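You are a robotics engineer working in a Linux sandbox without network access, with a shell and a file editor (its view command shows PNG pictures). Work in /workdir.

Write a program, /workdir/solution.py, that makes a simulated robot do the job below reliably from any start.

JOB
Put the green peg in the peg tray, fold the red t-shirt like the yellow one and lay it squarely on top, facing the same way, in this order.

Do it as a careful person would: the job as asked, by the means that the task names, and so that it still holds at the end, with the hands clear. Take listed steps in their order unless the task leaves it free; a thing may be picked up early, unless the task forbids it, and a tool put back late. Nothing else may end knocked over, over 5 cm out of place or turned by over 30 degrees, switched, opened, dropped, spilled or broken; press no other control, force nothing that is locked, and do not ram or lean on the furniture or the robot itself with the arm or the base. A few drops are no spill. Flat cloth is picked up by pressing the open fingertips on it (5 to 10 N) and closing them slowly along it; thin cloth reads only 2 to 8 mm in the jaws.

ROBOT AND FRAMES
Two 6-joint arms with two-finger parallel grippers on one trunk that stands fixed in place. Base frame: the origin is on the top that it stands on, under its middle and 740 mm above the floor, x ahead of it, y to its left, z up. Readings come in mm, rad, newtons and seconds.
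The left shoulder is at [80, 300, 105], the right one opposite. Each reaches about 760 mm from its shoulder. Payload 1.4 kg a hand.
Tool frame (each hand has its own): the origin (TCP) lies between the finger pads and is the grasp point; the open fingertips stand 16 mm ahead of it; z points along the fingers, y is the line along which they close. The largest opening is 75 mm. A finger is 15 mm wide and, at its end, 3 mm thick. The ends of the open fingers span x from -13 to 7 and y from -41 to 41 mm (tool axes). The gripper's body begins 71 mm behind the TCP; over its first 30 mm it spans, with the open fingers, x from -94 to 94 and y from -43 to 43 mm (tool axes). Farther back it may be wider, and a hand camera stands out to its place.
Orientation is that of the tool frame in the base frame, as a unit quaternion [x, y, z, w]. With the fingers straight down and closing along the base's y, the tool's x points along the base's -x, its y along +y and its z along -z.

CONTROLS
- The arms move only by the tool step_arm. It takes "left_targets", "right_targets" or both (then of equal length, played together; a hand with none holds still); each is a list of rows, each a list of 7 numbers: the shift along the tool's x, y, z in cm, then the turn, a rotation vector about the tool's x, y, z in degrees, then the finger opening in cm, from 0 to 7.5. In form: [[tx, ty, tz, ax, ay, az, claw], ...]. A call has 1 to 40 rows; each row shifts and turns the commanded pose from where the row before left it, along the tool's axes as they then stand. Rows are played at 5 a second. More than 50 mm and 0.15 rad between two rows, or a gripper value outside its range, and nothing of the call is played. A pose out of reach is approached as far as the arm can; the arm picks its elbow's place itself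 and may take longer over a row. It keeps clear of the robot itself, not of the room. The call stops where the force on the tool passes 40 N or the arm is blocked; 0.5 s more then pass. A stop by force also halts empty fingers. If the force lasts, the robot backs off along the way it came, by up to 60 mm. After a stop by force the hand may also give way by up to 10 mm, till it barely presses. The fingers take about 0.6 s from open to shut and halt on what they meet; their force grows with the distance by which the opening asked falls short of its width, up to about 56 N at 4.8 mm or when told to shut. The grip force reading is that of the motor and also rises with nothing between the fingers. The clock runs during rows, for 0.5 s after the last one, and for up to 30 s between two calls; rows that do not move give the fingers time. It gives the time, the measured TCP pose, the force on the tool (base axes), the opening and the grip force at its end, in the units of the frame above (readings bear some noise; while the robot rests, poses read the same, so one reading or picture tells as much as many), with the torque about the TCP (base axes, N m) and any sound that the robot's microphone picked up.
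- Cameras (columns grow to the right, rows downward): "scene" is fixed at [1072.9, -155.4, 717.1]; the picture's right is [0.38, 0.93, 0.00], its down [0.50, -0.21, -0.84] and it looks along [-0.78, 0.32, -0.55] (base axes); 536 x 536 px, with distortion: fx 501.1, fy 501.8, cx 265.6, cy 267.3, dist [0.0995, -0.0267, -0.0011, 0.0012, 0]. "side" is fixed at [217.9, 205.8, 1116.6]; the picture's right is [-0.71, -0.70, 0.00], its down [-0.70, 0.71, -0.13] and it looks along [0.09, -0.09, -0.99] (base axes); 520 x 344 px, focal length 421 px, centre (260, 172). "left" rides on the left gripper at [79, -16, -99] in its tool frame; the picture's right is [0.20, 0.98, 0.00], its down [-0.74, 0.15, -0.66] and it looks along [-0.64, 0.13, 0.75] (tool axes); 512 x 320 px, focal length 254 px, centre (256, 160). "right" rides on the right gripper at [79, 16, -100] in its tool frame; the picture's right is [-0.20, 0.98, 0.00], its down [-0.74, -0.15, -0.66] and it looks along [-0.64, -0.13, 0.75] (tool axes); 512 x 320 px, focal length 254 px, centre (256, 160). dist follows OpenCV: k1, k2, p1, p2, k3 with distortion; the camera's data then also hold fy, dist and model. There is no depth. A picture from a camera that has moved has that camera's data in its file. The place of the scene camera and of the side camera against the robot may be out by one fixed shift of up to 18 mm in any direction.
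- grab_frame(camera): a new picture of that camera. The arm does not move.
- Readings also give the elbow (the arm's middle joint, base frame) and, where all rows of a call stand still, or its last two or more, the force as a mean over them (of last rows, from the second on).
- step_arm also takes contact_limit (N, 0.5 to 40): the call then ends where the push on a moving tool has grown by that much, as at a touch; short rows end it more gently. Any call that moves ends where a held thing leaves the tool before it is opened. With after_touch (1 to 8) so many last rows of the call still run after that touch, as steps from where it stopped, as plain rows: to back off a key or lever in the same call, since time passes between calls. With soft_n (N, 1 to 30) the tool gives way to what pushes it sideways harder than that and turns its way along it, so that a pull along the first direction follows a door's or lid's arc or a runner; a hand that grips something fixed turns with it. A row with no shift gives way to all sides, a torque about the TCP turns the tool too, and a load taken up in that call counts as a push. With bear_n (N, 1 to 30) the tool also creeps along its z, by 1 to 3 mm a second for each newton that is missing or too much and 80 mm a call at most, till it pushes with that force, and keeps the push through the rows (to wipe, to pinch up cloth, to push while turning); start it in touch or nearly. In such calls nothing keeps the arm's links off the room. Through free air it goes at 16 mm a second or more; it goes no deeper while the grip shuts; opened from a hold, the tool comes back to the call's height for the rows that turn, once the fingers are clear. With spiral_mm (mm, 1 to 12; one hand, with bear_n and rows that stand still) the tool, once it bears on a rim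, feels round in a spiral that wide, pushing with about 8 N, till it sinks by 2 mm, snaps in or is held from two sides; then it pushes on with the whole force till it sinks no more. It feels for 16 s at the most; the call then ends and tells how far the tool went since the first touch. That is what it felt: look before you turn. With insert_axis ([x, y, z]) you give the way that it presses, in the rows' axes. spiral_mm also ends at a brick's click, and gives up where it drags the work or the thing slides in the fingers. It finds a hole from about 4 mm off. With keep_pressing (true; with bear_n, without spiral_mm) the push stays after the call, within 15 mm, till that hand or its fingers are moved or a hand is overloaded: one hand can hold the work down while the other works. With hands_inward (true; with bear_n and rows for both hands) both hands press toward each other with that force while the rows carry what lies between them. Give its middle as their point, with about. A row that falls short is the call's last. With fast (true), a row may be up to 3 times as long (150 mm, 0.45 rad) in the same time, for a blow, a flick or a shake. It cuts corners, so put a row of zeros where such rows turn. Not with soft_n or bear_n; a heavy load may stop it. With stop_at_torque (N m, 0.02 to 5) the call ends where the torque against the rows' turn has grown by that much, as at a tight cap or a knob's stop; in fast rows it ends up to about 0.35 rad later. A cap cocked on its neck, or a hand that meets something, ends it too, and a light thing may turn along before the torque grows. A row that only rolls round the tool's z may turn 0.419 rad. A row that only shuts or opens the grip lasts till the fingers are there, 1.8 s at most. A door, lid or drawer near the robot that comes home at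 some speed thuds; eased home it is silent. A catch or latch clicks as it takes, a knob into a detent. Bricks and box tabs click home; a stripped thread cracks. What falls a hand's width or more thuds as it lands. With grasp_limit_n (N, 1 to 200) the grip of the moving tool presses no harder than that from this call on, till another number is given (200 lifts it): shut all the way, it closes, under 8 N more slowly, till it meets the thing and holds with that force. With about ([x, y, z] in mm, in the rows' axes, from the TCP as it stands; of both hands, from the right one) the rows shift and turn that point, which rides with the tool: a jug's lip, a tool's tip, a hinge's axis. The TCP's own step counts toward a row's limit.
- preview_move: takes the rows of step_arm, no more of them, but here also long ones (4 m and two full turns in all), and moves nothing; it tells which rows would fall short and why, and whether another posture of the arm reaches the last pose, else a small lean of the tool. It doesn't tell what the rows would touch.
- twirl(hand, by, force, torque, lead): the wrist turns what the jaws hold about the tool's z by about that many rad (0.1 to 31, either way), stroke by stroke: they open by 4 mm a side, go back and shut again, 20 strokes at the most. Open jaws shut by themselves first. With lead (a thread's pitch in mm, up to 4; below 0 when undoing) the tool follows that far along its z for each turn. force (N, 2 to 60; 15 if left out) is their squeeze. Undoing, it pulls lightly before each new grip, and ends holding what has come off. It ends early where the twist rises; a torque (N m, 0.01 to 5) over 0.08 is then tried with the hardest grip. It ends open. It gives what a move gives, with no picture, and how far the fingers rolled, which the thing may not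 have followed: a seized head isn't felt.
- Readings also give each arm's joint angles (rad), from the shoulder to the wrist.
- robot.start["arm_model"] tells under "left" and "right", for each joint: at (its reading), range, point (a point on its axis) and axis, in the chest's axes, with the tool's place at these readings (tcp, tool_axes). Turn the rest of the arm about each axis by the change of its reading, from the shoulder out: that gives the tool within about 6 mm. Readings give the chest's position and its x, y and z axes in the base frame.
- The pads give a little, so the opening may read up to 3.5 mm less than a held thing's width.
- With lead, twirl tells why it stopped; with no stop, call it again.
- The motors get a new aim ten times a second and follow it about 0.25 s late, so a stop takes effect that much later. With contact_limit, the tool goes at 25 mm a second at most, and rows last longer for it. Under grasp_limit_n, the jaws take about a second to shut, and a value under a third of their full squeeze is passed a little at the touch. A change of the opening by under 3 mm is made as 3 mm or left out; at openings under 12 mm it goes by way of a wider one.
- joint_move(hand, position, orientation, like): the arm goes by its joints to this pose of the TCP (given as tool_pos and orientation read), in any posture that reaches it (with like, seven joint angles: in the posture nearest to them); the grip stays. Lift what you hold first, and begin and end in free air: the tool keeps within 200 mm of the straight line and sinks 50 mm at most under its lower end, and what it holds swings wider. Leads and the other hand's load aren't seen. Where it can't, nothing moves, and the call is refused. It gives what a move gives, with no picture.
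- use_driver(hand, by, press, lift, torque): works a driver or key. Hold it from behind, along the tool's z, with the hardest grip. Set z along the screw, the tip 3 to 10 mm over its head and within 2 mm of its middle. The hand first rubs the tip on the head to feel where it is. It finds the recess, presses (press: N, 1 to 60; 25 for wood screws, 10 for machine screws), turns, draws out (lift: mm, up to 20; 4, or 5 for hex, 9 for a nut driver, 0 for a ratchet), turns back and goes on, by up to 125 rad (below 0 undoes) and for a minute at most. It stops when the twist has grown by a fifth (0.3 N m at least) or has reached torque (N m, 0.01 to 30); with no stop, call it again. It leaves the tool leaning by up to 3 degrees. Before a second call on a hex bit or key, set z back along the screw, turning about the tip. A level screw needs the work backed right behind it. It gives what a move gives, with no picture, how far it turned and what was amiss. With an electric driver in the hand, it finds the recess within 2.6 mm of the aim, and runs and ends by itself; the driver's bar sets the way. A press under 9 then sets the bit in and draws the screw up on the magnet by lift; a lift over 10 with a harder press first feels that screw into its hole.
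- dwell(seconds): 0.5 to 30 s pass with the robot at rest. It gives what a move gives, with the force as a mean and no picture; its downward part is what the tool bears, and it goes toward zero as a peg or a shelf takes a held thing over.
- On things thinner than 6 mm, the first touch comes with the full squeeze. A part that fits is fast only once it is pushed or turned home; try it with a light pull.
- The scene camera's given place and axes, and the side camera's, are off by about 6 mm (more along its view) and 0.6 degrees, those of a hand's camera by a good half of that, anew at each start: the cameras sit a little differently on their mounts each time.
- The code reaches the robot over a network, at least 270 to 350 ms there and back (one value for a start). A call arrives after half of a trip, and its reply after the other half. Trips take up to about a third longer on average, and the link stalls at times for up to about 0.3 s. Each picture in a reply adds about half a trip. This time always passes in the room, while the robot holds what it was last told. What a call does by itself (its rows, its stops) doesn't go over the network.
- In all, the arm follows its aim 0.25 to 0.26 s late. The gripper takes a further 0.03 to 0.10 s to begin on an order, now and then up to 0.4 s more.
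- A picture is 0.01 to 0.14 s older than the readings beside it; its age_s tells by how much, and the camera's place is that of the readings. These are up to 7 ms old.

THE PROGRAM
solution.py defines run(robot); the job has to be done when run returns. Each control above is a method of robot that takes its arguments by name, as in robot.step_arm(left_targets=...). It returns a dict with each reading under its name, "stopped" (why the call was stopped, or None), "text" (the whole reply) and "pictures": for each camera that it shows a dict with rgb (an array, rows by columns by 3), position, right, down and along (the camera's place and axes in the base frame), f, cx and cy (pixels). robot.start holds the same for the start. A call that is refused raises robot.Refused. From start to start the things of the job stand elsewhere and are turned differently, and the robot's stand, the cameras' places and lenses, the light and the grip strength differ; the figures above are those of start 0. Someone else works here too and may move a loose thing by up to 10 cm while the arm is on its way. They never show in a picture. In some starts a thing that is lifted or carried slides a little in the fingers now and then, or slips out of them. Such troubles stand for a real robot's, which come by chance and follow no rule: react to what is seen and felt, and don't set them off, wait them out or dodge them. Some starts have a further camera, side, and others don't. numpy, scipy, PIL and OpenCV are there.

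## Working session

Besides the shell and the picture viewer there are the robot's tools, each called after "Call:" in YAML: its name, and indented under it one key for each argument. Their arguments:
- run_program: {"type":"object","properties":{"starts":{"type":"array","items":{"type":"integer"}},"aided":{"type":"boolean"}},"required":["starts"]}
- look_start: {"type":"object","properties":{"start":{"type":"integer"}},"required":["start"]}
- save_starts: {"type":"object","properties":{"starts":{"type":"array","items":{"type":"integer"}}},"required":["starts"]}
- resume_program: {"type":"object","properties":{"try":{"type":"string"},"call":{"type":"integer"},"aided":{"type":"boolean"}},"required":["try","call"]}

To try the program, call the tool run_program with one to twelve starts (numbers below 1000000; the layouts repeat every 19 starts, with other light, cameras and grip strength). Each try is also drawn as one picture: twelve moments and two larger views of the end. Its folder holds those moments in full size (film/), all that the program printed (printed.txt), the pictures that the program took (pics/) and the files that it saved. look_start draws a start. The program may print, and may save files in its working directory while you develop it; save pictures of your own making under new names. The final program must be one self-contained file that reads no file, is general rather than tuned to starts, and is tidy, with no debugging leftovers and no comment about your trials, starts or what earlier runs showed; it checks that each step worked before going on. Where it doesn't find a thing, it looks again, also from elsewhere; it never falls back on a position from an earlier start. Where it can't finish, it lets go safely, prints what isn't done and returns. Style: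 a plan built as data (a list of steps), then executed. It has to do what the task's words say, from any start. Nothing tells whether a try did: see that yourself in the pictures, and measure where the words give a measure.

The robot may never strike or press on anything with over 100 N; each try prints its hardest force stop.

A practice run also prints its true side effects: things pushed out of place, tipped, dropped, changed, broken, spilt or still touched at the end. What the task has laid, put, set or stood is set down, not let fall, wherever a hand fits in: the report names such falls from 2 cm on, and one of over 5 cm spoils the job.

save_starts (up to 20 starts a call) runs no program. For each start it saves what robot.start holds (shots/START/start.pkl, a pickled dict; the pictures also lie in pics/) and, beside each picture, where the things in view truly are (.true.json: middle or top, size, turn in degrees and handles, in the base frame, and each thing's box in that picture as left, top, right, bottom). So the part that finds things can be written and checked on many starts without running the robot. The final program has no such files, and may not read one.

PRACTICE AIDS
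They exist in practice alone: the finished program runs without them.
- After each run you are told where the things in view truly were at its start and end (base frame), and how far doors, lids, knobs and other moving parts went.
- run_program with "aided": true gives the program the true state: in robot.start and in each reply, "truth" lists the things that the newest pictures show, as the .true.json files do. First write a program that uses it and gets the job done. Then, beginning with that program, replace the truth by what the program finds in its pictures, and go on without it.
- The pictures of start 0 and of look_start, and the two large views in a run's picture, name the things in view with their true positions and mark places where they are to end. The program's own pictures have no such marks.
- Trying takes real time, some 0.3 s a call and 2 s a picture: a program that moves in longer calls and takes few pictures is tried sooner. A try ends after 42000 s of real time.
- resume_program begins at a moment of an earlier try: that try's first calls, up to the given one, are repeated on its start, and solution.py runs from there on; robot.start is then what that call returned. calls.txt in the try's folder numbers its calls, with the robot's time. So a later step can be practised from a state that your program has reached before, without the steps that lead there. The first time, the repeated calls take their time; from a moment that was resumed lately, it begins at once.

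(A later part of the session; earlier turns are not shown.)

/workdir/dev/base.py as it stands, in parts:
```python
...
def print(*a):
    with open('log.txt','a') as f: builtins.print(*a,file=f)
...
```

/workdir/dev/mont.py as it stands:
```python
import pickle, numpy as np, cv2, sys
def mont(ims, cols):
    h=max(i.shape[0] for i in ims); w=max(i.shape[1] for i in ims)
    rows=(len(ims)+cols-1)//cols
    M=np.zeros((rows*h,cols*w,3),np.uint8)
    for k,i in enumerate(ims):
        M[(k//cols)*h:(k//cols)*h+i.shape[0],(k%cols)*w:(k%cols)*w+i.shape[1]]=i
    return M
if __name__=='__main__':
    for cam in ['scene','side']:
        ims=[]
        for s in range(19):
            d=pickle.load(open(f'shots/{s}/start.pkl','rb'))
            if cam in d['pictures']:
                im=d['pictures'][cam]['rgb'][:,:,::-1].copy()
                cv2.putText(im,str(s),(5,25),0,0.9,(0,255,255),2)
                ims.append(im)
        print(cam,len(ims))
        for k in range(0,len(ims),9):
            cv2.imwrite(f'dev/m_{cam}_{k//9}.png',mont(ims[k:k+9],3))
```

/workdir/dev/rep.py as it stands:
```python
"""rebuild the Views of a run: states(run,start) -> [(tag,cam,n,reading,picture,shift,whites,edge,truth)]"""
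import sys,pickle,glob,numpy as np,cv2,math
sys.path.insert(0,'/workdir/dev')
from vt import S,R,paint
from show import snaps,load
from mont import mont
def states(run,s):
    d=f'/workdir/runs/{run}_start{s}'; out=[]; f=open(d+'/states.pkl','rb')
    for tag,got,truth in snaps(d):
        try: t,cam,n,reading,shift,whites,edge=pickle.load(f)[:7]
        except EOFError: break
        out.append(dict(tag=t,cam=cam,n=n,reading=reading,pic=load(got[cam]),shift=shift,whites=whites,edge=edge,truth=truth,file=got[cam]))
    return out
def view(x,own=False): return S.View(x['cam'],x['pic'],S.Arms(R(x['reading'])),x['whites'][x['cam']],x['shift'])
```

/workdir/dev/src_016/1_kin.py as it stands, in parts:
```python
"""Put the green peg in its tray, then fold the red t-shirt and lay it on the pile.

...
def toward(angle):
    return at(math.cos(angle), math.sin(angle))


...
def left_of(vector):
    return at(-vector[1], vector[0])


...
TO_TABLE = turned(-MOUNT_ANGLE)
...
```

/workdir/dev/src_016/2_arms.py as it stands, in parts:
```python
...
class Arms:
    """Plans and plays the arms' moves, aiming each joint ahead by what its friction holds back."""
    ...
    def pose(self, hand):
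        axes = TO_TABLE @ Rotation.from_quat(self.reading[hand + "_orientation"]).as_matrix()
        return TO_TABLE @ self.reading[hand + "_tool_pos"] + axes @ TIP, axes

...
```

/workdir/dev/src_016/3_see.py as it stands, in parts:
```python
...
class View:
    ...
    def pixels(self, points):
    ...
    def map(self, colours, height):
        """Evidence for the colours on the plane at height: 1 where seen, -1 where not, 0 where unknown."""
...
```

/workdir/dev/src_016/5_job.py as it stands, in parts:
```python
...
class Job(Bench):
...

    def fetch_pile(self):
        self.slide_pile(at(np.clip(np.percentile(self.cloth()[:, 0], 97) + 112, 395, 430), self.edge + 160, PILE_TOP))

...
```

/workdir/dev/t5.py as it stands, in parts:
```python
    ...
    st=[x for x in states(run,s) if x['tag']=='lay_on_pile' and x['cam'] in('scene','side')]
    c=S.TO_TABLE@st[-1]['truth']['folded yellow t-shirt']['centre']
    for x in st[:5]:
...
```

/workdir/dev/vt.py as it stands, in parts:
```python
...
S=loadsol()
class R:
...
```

View /workdir/dev/o.png

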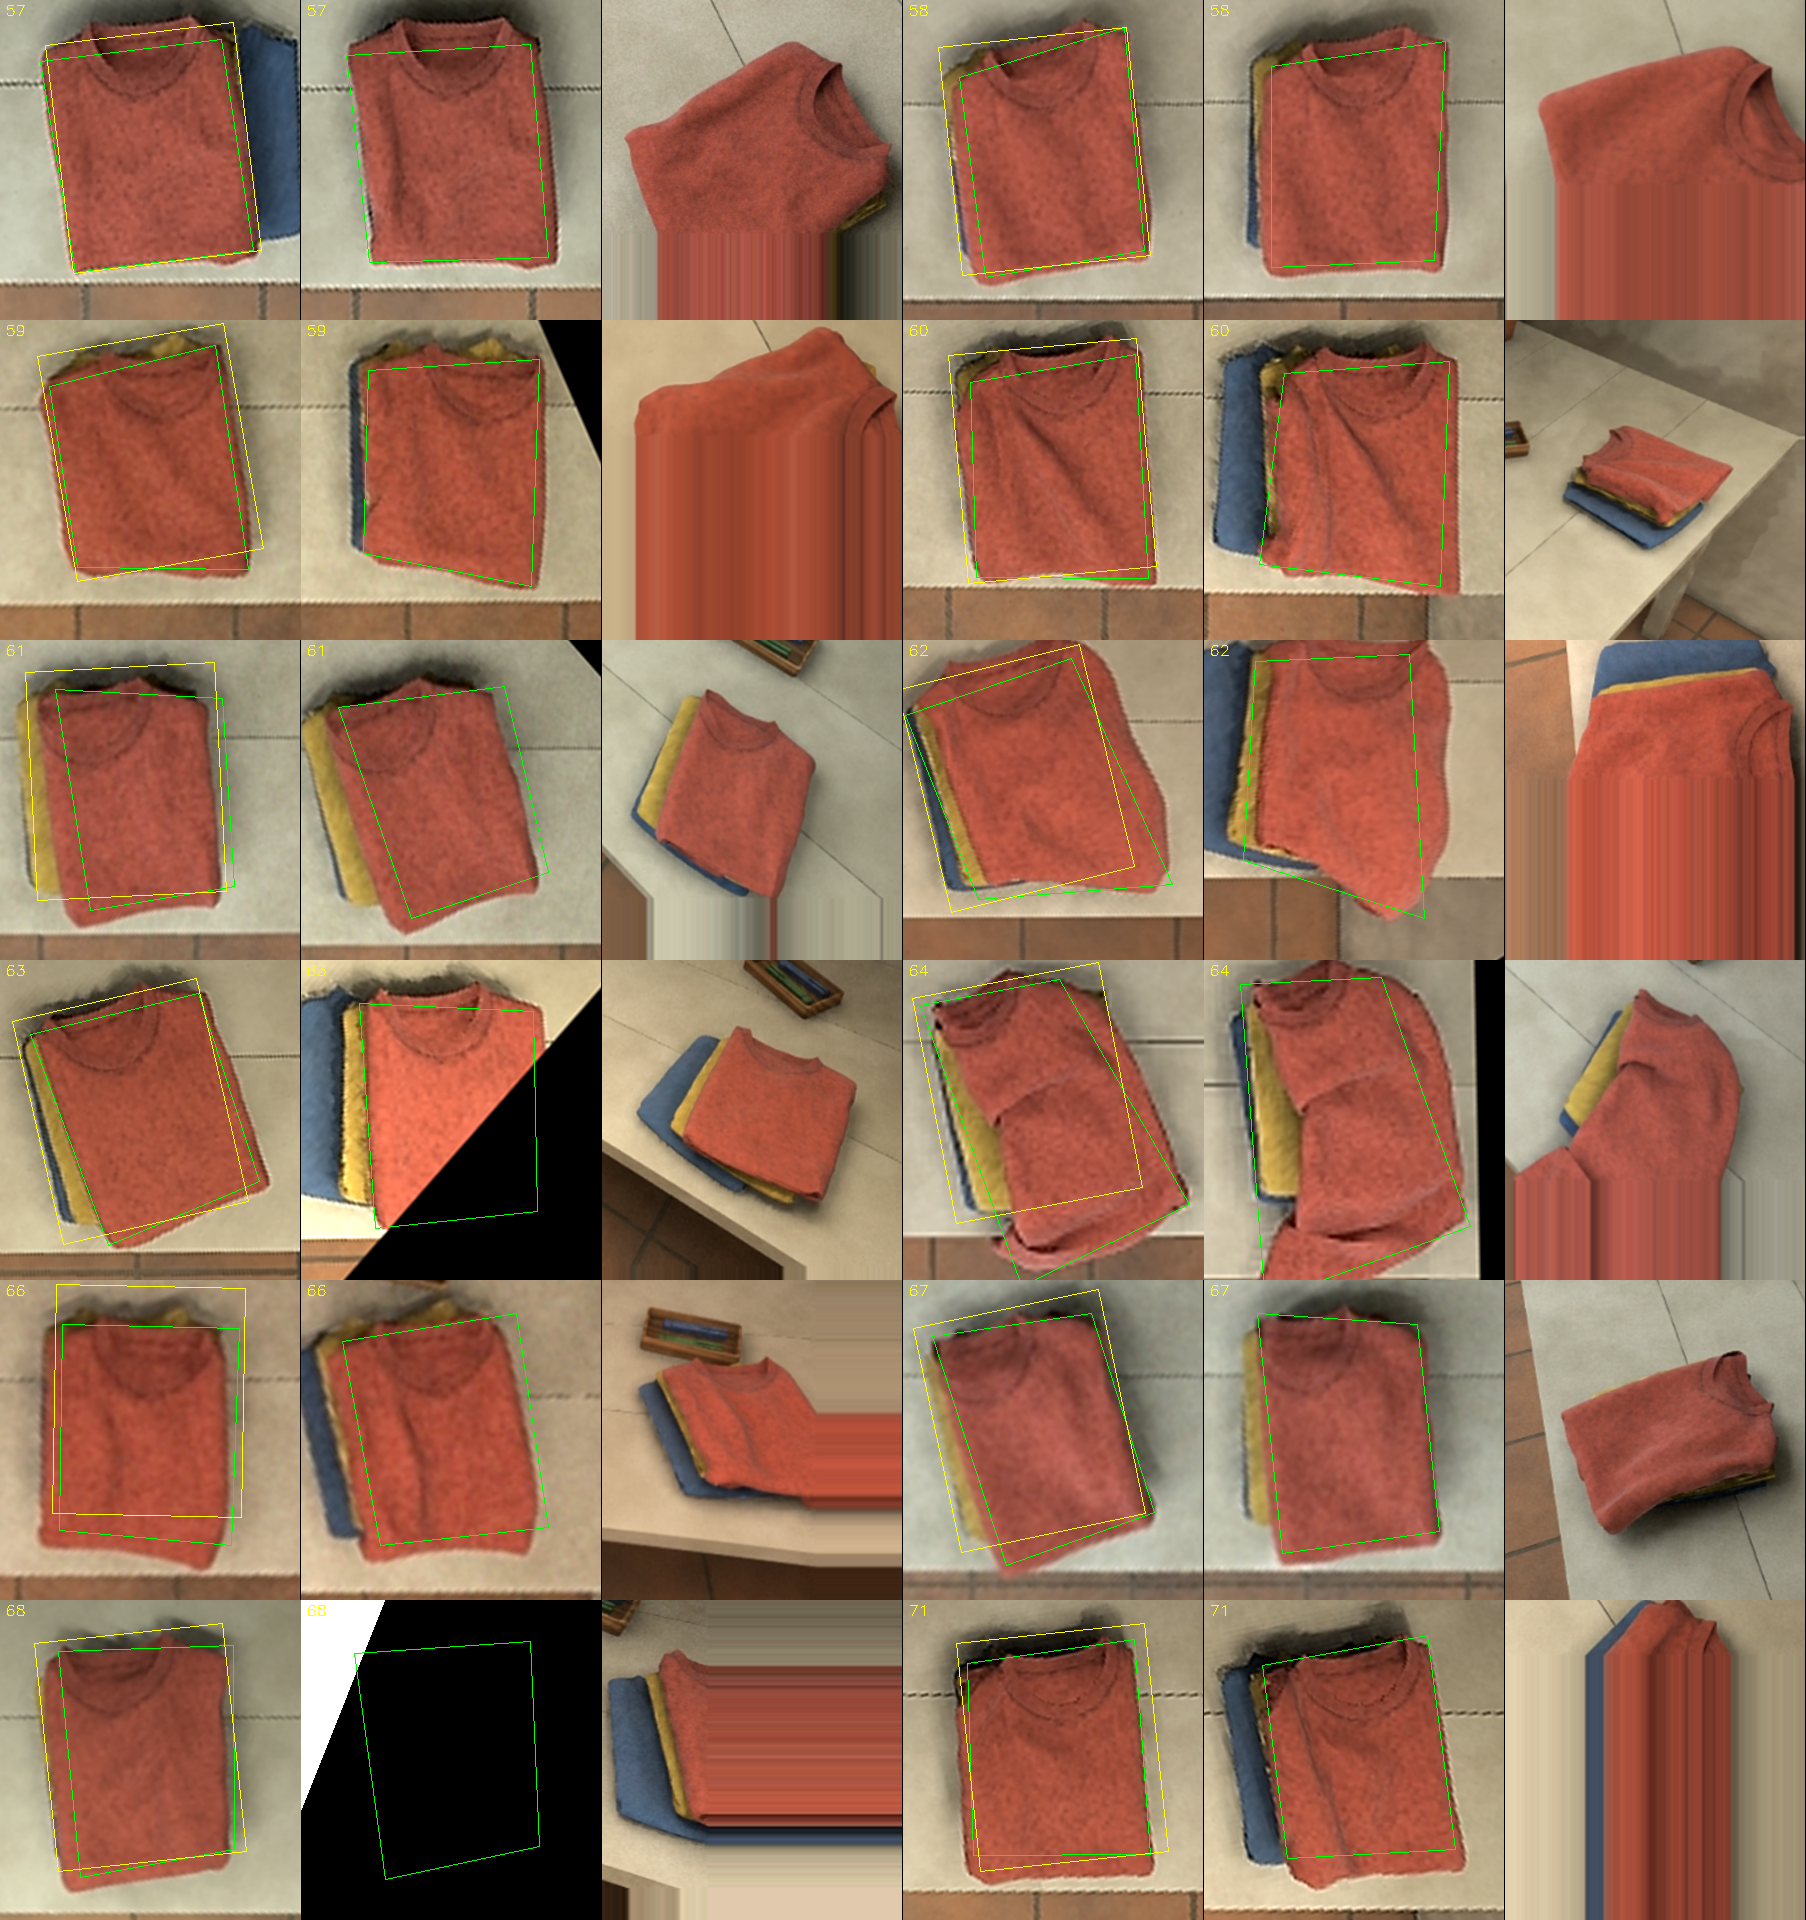

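```bash
cd /workdir; cat dev/vt.py | head -30; cat > dev/t6.py <<'E'
"""hand pictures of a tag, raw: python3 dev/t6.py RUN tag first count starts"""
import sys; sys.path.insert(0,'/workdir/dev')
from rep import *
run,tag,a,n=sys.argv[1:5]; ims=[]
for s in sys.argv[5:]:
    st=[x for x in states(run,s) if x['tag']==tag and x['cam'] in S.HANDS][int(a):int(a)+int(n)]
    for x in st:
        im=x['pic']['rgb'][:,:,::-1].copy(); im=np.uint8(np.clip(im*(190/np.percentile(im,85)),0,255)); v=view(x)
        y=x['truth'].get('folded yellow t-shirt')
        tip,ax=S.Arms(R(x['reading'])).pose(x['cam']); 
        for z,c in ((42,(0,255,0)),(0,(255,0,0))):
            p=v.pixels(np.array([tip*S.FLAT+z*S.UP]))[0]; cv2.circle(im,(int(p[0]),int(p[1])),3,c,-1)
        cv2.putText(im,s+' '+x['cam'],(5,15),0,0.5,(0,255,255),1); ims.append(im)
cv2.imwrite('/workdir/dev/o.png',mont(ims,4))
E
python3 dev/t6.py 016 lay_on_pile 0 4 58 61 63 67 68
```

```text
"""check detection on saved starts"""
import sys,pickle,glob,json,importlib.util,numpy as np,cv2,math,time
sys.path.insert(0,'/workdir/dev')
from col import truth,STARTS
from mont import mont
def loadsol():
    spec=importlib.util.spec_from_file_location('sol','/workdir/solution.py'); S=importlib.util.module_from_spec(spec); spec.loader.exec_module(S); return S
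S=loadsol()
class R:
    def __init__(s,d): s.start=d
COL={'red':(0,0,255),'brown':(0,80,140),'yellow':(0,255,255),'green':(0,255,0),'blue':(255,0,0)}
def paint(v,z=10):
    px=v.pixels(S.GRID+z*S.UP); im=cv2.remap(v.picture['rgb'][:,:,::-1].copy(),px,None,cv2.INTER_LINEAR)
    known=v.sample(z)[1]; im[known==0]//=3
    for c in COL:
        m=np.uint8(v.map([c],z)>0); cs=cv2.findContours(m,cv2.RETR_LIST,cv2.CHAIN_APPROX_NONE)[0]; cv2.drawContours(im,[k for k in cs if len(k)>6],-1,COL[c],1)
    return im
if __name__=='__main__':
    cam=sys.argv[1]; ims=[]
    for s in map(int,sys.argv[2:]):
        d=pickle.load(open(f'/workdir/shots/{s}/start.pkl','rb')); a=S.Arms(R(d)); v=S.View(cam,d['pictures'][cam],a)
        im=paint(v); e=v.front_edge(); r=int(S.cell_of(S.at(0,e))[1]); im[r,::4]=255; im=im[::-1].copy()
        cv2.putText(im,f'{s} {e:.0f}',(5,20),0,0.7,(0,255,255),2); ims.append(im[30:,50:650])
    cv2.imwrite('/workdir/dev/o.png',mont(ims,3))
```

View /workdir/dev/o.png

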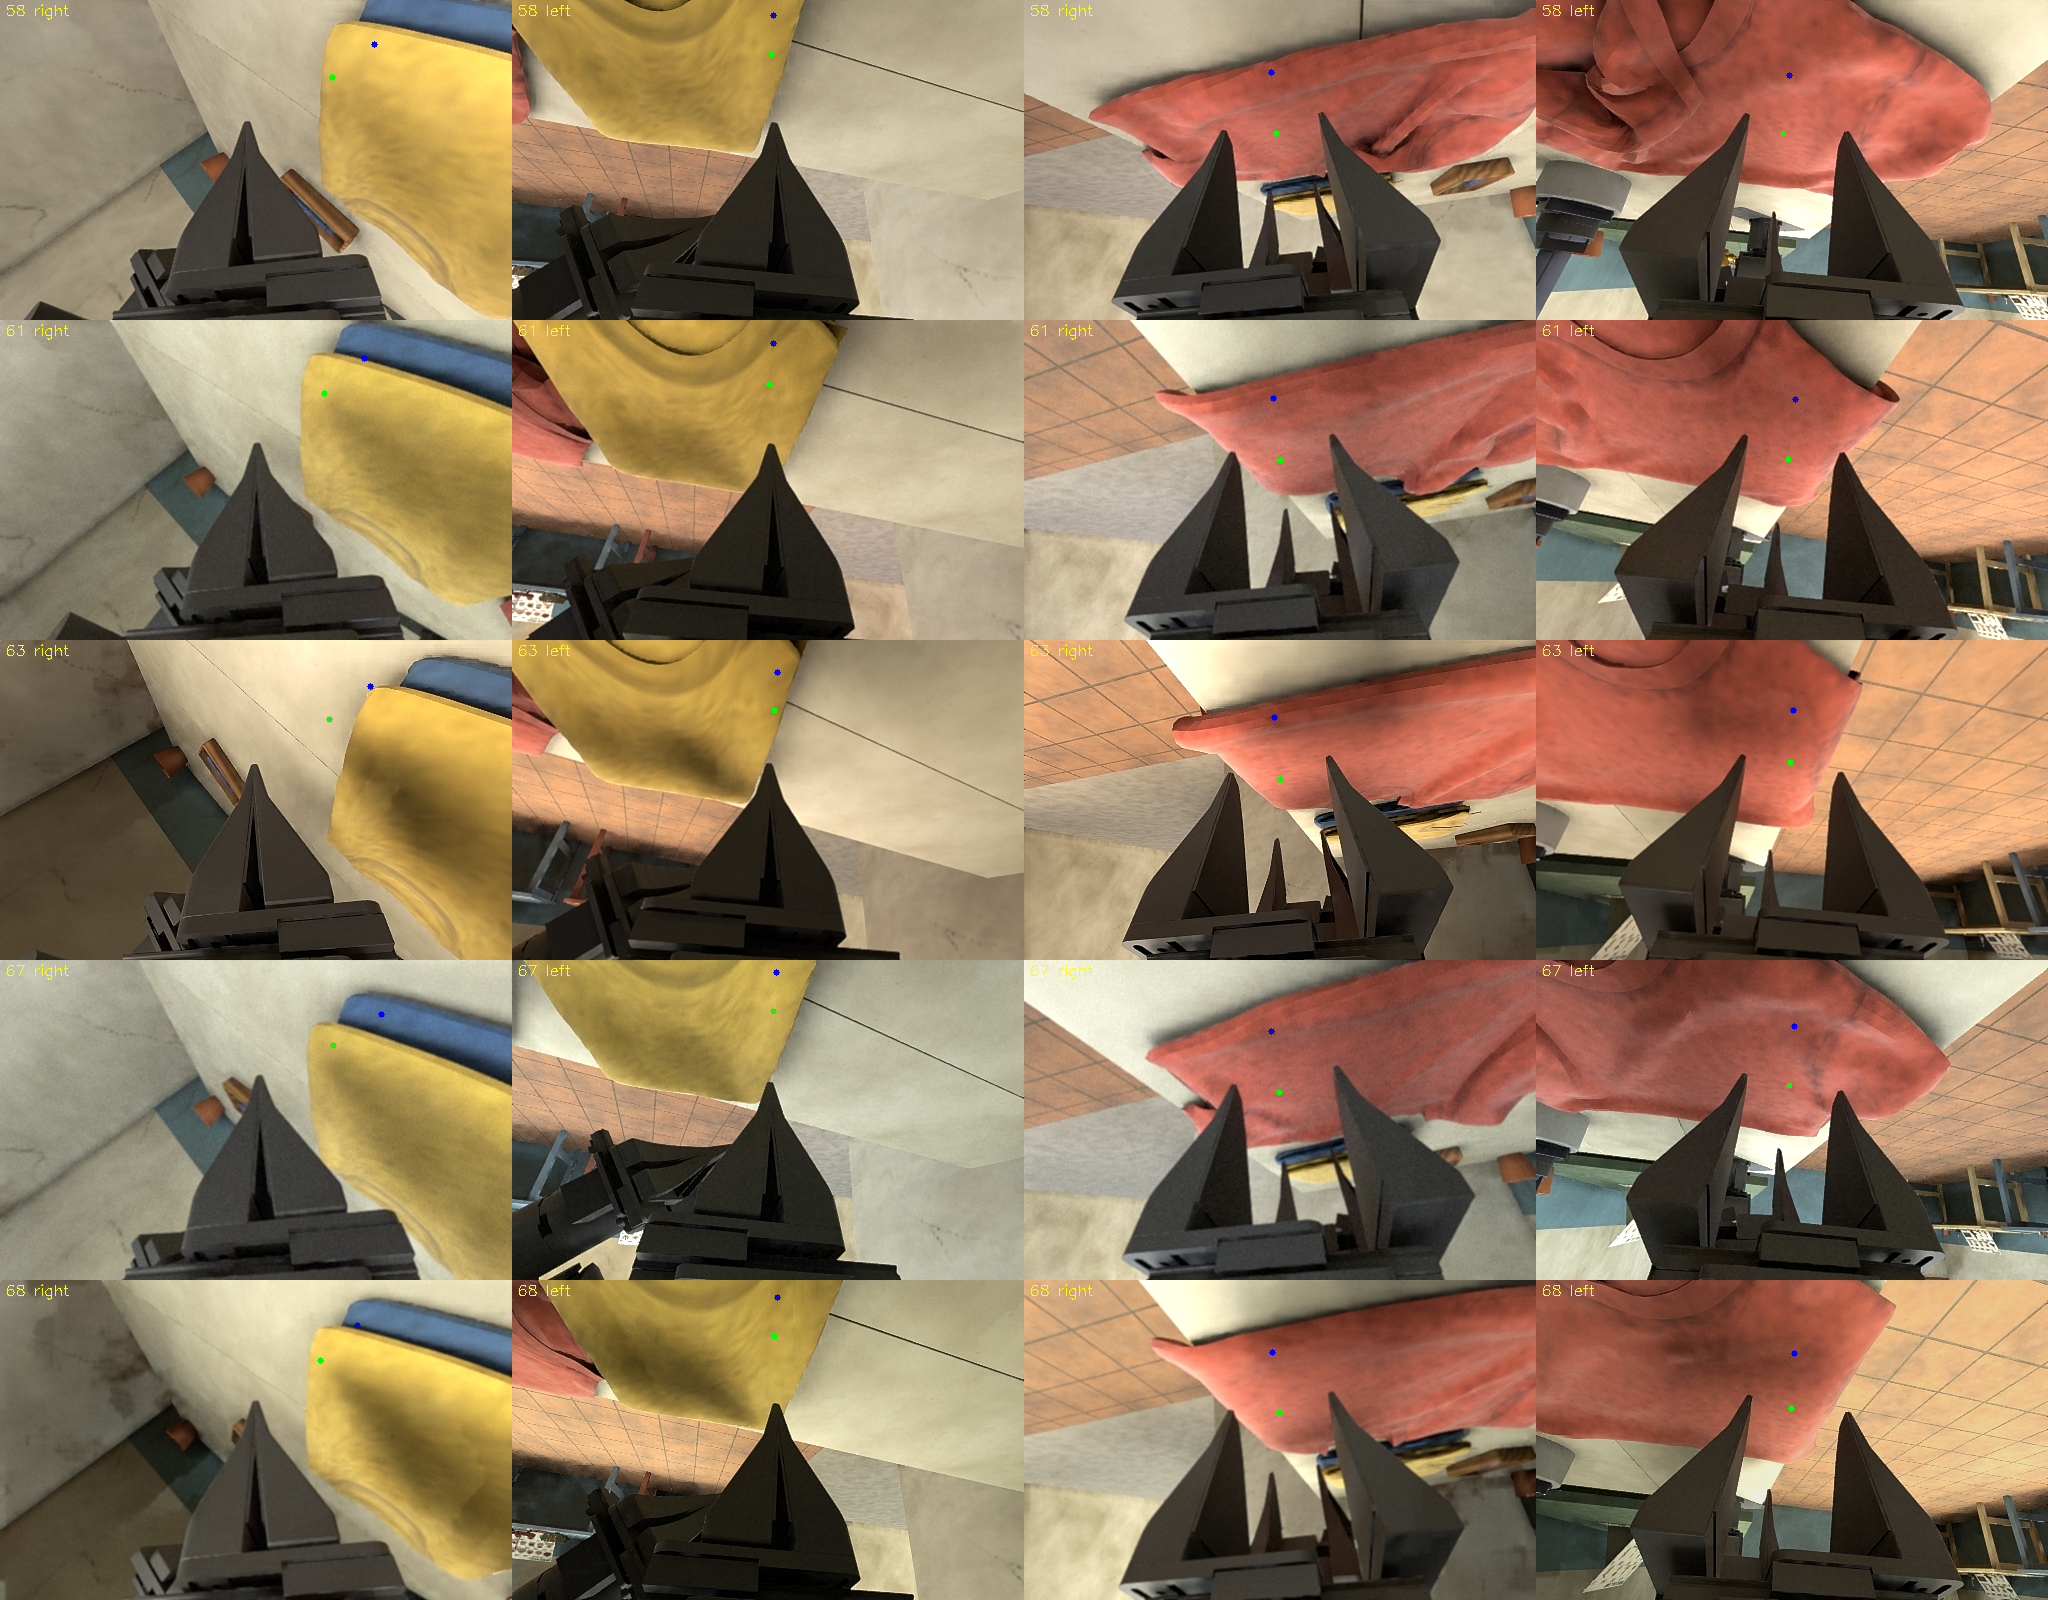

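```bash
cd /workdir; cat > dev/t7.py <<'E'
"""maps of rehearsal: side | right | left with pile model"""
import sys; sys.path.insert(0,'/workdir/dev')
from rep import *
run=sys.argv[1]; ims=[]
for s in sys.argv[2:]:
    st=states(run,s); side=[x for x in st if x['tag']=='fetch_pile' and x['cam']=='side'][-1]
    hs=[x for x in st if x['tag']=='lay_on_pile' and x['cam'] in S.HANDS][:2]
    y=[x for x in st if x['tag']=='lay_on_pile' and x['cam']=='side'][-1]['truth']['folded yellow t-shirt']
    y=hs[-1]['truth']['folded yellow t-shirt']
    c=S.TO_TABLE@y['centre']; up=S.toward(math.radians(y['yaw']+45)); rt=-S.left_of(up)
    B,A=np.meshgrid(np.arange(160,-160,-1.),np.arange(-150,150,1.),indexing='ij'); P=c*S.FLAT+B[...,None]*up+A[...,None]*rt+39*S.UP
    for x in [side]+hs:
        v=view(x); im=cv2.remap(v.picture['rgb'][:,:,::-1].copy(),v.pixels(P),None,cv2.INTER_CUBIC); im=np.uint8(np.clip(im*(170/np.percentile(im,85)),0,255))
        cv2.rectangle(im,(150-94,160-114),(150+94,160+114),(255,0,0),1)
        if x is not side:
            tip=S.Arms(R(x['reading'])).pose(x['cam'])[0]-c; cv2.circle(im,(int(150+tip@rt),int(160-tip@up)),3,(0,0,255),-1)
        cv2.putText(im,s+x['cam'],(5,15),0,0.5,(0,255,255),1); ims.append(im)
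cv2.imwrite('/workdir/dev/o.png',mont(ims,6))
E
python3 dev/t7.py 016 58 61 63 67 68 57 66 71
```

```text
(no output)
```

View /workdir/dev/o.png

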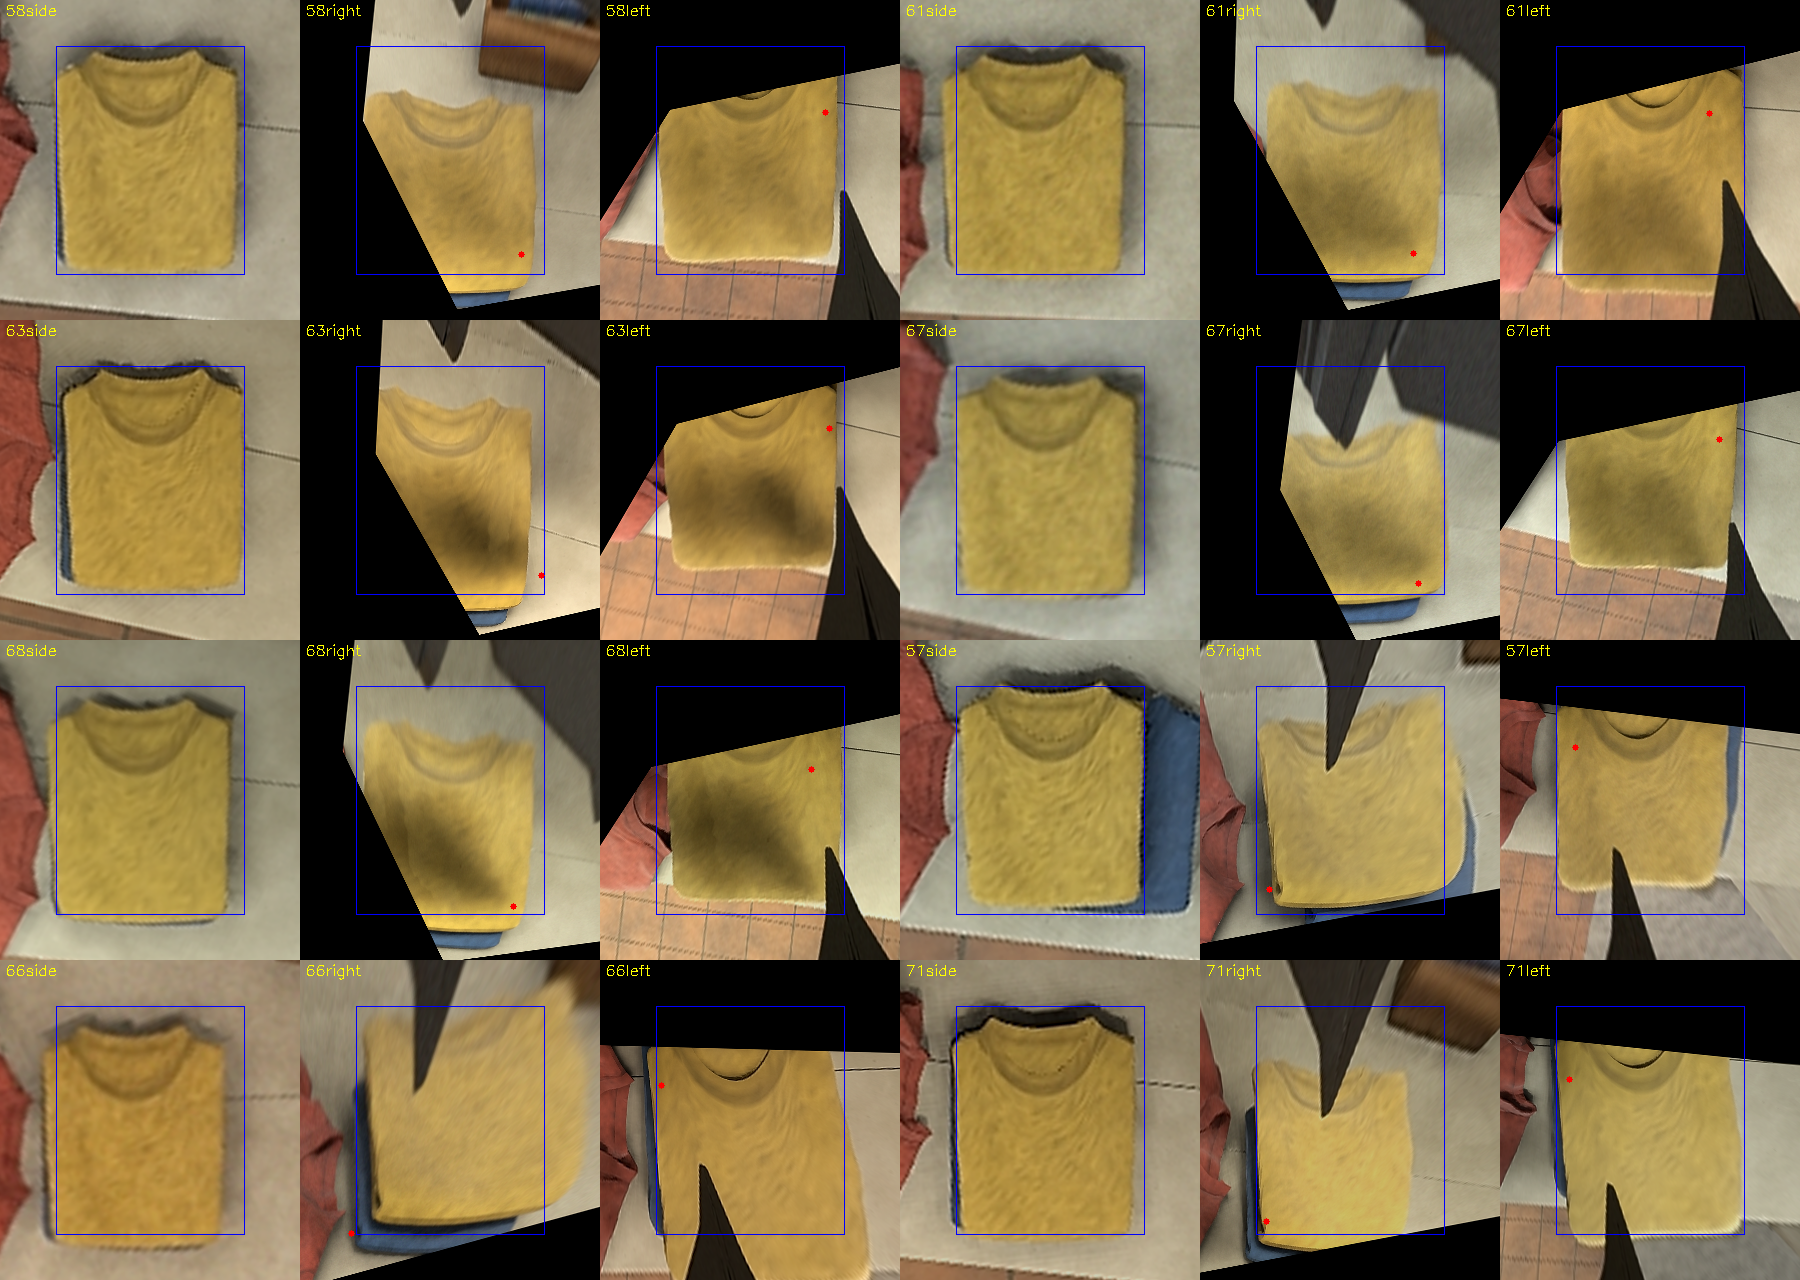

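```bash
cd /workdir; cat > dev/t8.py <<'E'
"""hands at the end of the lay, in the pile's frame as their cameras saw it, against true corners"""
import sys,re; sys.path.insert(0,'/workdir/dev')
from rep import *
run=sys.argv[1]
def local(v,tip,up,sx,sy,c):
    rt=-S.left_of(up); f=v.map(['yellow'],39)
    def samp(P): return cv2.remap(f,np.float32((P-S.GRID_CORNER)[...,:2]/S.CELL),None,cv2.INTER_LINEAR)
    def edge(o,n,t):
        d=np.arange(-60,61,1.); w=np.arange(-25,26,2.); P=o+d[:,None,None]*n+w[:,None]*t
        prof=samp(P).mean(1); k=np.r_[np.ones(8),0,-np.ones(8)]; sc=np.correlate(prof,k,'same'); return d[sc.argmax()],sc.max()/16
    a,qa=edge(tip*S.FLAT+ (15*up if sy<0 else -15*up),sx*rt,up)
    b,qb=edge(tip*S.FLAT+sx*(a-40)*rt,-up,rt) if sy<0 else (0,0)
    return a,b,qa,qb
for s in sys.argv[2:]:
    st=states(run,s); hs=[x for x in st if x['tag']=='lay_on_pile' and x['cam'] in S.HANDS][:2]
    y=hs[-1]['truth']['folded yellow t-shirt']; c=S.TO_TABLE@y['centre']; up=S.toward(math.radians(y['yaw']+45)); rt=-S.left_of(up)
    sc=[x for x in st if x['tag']=='lay_on_pile' and x['cam']=='scene'][2]; A=S.Arms(R(sc['reading']))
    lay=[x for x in st if x['tag']=='lay_on_pile' and x['cam']=='side'][-1]; r=lay['truth']['red t-shirt']; y2=lay['truth']['folded yellow t-shirt']
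    sx=1 if (A.pose('left')[0]-c)@rt>0 else -1; line=f'{s} '
    for x in hs:
        h=x['cam']; tip=S.Arms(R(x['reading'])).pose(h)[0]; a,b,qa,qb=local(view(x),tip,up,sx,-1 if h=='right' else 1,c); d=A.pose(h)[0]-tip
        line+=' %s (%+4.0f %+4.0f z%3.0f)'%(h,sx*(88-a)+d@rt,(-108+b+d@up) if h=='right' else (A.pose(h)[0]-c)@up,A.pose(h)[0][2])
    c2=S.TO_TABLE@y2['centre']; u2=S.toward(math.radians(y2['yaw']+45)); r2=-S.left_of(u2)
    cs=[((S.TO_TABLE@p-c2)@r2,(S.TO_TABLE@p-c2)@u2) for p in r['corners']]; cs.sort(key=lambda p:math.atan2(p[1],p[0])); n=S.TO_TABLE@r['neck']-c2
    print(line,'| LL LR UR UL',' '.join('(%+4.0f %+4.0f)'%p for p in cs),'neck (%+4.0f %+4.0f)'%(n@r2,n@u2),'pile moved',(c2-c)[:2].round(),y2['yaw']-y['yaw'])
E
python3 dev/t8.py 016 58 61 63 67 68 57 59 60 66 71; grep -h "collar \[" runs/016_start{58,61,63,67,68}/log.txt; grep -h -A0 "pinch {" runs/016_start{58,61,63,67,68}/log.txt | awk 'NR%4==0'; python3 - <<'E'
import sys; sys.path.insert(0,'/workdir/dev')
from rep import *
st=states('016','58'); print(st[-1]['truth']['red t-shirt']); print(st[-1]['truth']['folded yellow t-shirt'])
E
```

```text
58  right ( +75  -82 z 65) left ( +71  +51 z 63) | LL LR UR UL ( -72 -119) ( +90 -109) ( +92 +115) ( -77  +82) neck (  +7 +111) pile moved [0. 0.] 0.0
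61  right ( +76  -82 z 66) left ( +70  +41 z 66) | LL LR UR UL ( -42 -127) (+103 -110) (+101  +78) ( -66  +95) neck ( -13  +97) pile moved [1. 1.] 0.0
63  right ( +88  -74 z 62) left ( +75  +50 z 66) | LL LR UR UL ( -51 -126) (+110  -97) ( +93 +100) ( -80  +98) neck ( -14 +104) pile moved [0. 0.] 0.0
67  right ( +70  -87 z 76) left ( +75  +35 z 68) | LL LR UR UL ( -53 -137) (+103 -115) ( +83  +92) ( -78 +103) neck ( -28 +102) pile moved [0. 0.] 0.0
68  right ( +72  -88 z 61) left ( +72  +35 z 64) | LL LR UR UL ( -73 -123) ( +83 -112) (+103  +92) ( -72 +104) neck (  -3 +108) pile moved [0. 0.] 0.0
57  right ( -81  -81 z 62) left ( -79  +43 z 64) | LL LR UR UL ( -92 -114) ( +86 -114) ( +81 +100) (-102  +99) neck (  +3 +115) pile moved [-1. -1.] 0.0
59  right ( -78  -81 z 63) left ( -70  +51 z 68) | LL LR UR UL ( -92 -101) ( +76 -133) ( +82  +94) ( -88  +82) neck ( +28  +86) pile moved [0. 0.] 0.0
60  right ( -72  -82 z 64) left ( -76  +53 z 65) | LL LR UR UL ( -86 -110) ( +86 -125) ( +92  +99) ( -74  +85) neck ( +15  +97) pile moved [0. 0.] 0.0
66  right ( -84  -98 z 71) left ( -71  +24 z 71) | LL LR UR UL ( -88 -131) ( +85 -143) ( +89  +74) ( -88  +76) neck ( +20  +89) pile moved [0. 0.] 0.0
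71  right ( -79  -81 z 62) left ( -73  +39 z 65) | LL LR UR UL (-101  -98) ( +76 -116) ( +82 +100) ( -86  +94) neck (  +8  +99) pile moved [0. 0.] 0.0
   collar [ 301.7 -183.3    8. ] -> (array([ 302.6, -169.3,    8. ]), 0.2929961383342743)
   collar [ 308.2 -213.8    8. ] -> (array([ 305.8, -219.7,    8. ]), 0.5187966823577881)
   collar [ 292.3 -202.2    8. ] -> (array([ 299.8, -212.7,    8. ]), 0.7001641392707825)
   collar [ 299.2 -196.     8. ] -> (array([ 303. , -189.9,    8. ]), 0.06591333448886871)
   collar [ 299.7 -217.6    8. ] -> (array([ 308.8, -228.4,    8. ]), 0.4630430340766907)
--
--
--
--
--
--
--
--
--
{'name': 'red t-shirt', 'centre': [585.0, 266.0, 54.0], 'corners': [[713.0, 252.0, 64.0], [566.0, 414.0, 55.0], [461.0, 274.0, 48.0], [603.0, 132.0, 62.0]], 'top_z': 77.0, 'own_corners': [[469.0, 286.0, 49.0], [524.0, 297.0, 50.0], [491.0, 277.0, 52.0], [616.0, 269.0, 43.0]], 'lies_open': 0.28, 'neck': [501.0, 352.0, 46.0]}
{'name': 'folded yellow t-shirt', 'centre': [463.0, 159.0, 31.0], 'size': [189.0, 229.0, 21.0], 'yaw': 51.0, 'tilt': 0, 'foot_top_z': [21.0, 42.0]}
```

```bash
cd /workdir; python3 dev/last.py 016 open_heap,bare_side,fold_in_half 64 62 59 60 61 58 res=1.9 cols=6; cut -c1-220 runs/016_start64/log.txt | sed -n '/== open_heap/,/== fold_in_half/p' | grep -v "^     "; for s in 57 58 59 60 61 62 63 64 66 67 68 71; do echo $s $(sed -n '/== fold_in_half/,/== fetch/p' runs/016_start$s/log.txt | grep truth | tail -1); done
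```

```text
== open_heap 0 call 14
   pinch {'right': (array([ 277.1, -212. ,    1. ]), 24), 'left': (array([ 484.1, -119.9,    1. ]), 114)}
[39.0s real 146] open_heap rows 31  
   miss right [ 277.1 -212.     1. ] -> [-7.9 15.6  0. ]
   miss left [ 484.1 -119.9    1. ] -> [-4.  6.  0.]
[41.4s real 253] open_heap rows 2  
[42.7s real 356] open_heap rows 2  
[46.0s real 614] open_heap rows 12  
[59.9s real 1517] open_heap rows 52  
[62.2s real 1617] open_heap rows 6  
[66.6s real 1627] open_heap rows 18  
   truth [[482, -231, 3], [243, -400, -32], [91, -244, 7], [343, -6, 24]] neck [111, -69, 2] open 0.73 top 40.0 
== bare_side 0 call 24
   pinch {'right': (array([ 457.1, -224.9,    3. ]), 119), 'left': (array([343.7, -23.6,   2. ]), -151)}
   STANCE bare_side right [ 457.1 -224.9    3. ] tilt 41 off 3 slant -0.4
[72.8s real 1643] bare_side rows 23  
   miss right [ 457.1 -224.9    3. ] -> [ 4.9 12.9  0. ]
   miss left [343.7 -23.6   2. ] -> [3.8 4.2 0. ]
[75.2s real 1652] bare_side rows 3  
[77.4s real 1725] bare_side rows 3  
[80.7s real 1869] bare_side rows 10  
[91.2s real 2227] bare_side rows 37  
[93.4s real 2297] bare_side rows 7  
[99.4s real 2316] bare_side rows 26  
   truth [[129, -115, 13], [82, -322, 23], [368, -413, -65], [347, -2, 7]] neck [380, -249, 2] open 0.66 top 28.0 
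== fold_in_half 0 call 34
57 truth [[235, -76, 2], [274, -337, 1], [223, -395, -79], [193, -43, 1]] neck [315, -226, 3] open 0.5 top 35.0
58 truth [[274, -95, 2], [245, -350, 4], [212, -395, 3], [232, -48, 9]] neck [310, -190, 14] open 0.45 top 51.0
59 truth [[279, -76, 2], [260, -376, 1], [194, -375, 2], [206, -59, 1]] neck [307, -219, 2] open 0.49 top 32.0
60 truth [[230, -107, 1], [246, -311, -55], [215, -342, -126], [174, -45, 1]] neck [297, -225, 2] open 0.43 top 33.0
61 truth [[309, -100, 1], [271, -332, -15], [228, -350, -102], [253, -40, 1]] neck [327, -211, 2] open 0.44 top 40.0
62 truth [[222, -95, 2], [248, -316, -58], [197, -353, -159], [175, -87, 1]] neck [290, -264, 2] open 0.41 top 28.0
63 truth [[243, -59, 2], [254, -334, -27], [185, -350, -106], [211, -13, 1]] neck [292, -218, 2] open 0.47 top 30.0
64 truth [[78, -131, 4], [137, -344, 2], [302, -404, -56], [247, -6, 1]] neck [350, -238, 2] open 0.58 top 39.0
66 truth [[285, -62, 2], [288, -373, 3], [231, -387, -26], [235, -40, 1]] neck [342, -222, 2] open 0.5 top 34.0
67 truth [[242, -86, 2], [258, -336, 1], [235, -374, 1], [186, -49, 1]] neck [320, -170, 2] open 0.49 top 49.0
68 truth [[284, -65, 2], [264, -330, -35], [221, -353, -113], [226, -29, 10]] neck [326, -223, 2] open 0.47 top 34.0
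71 truth [[254, -131, 1], [249, -373, 12], [198, -378, 1], [200, -37, 1]] neck [299, -209, 6] open 0.48 top 46.0
```

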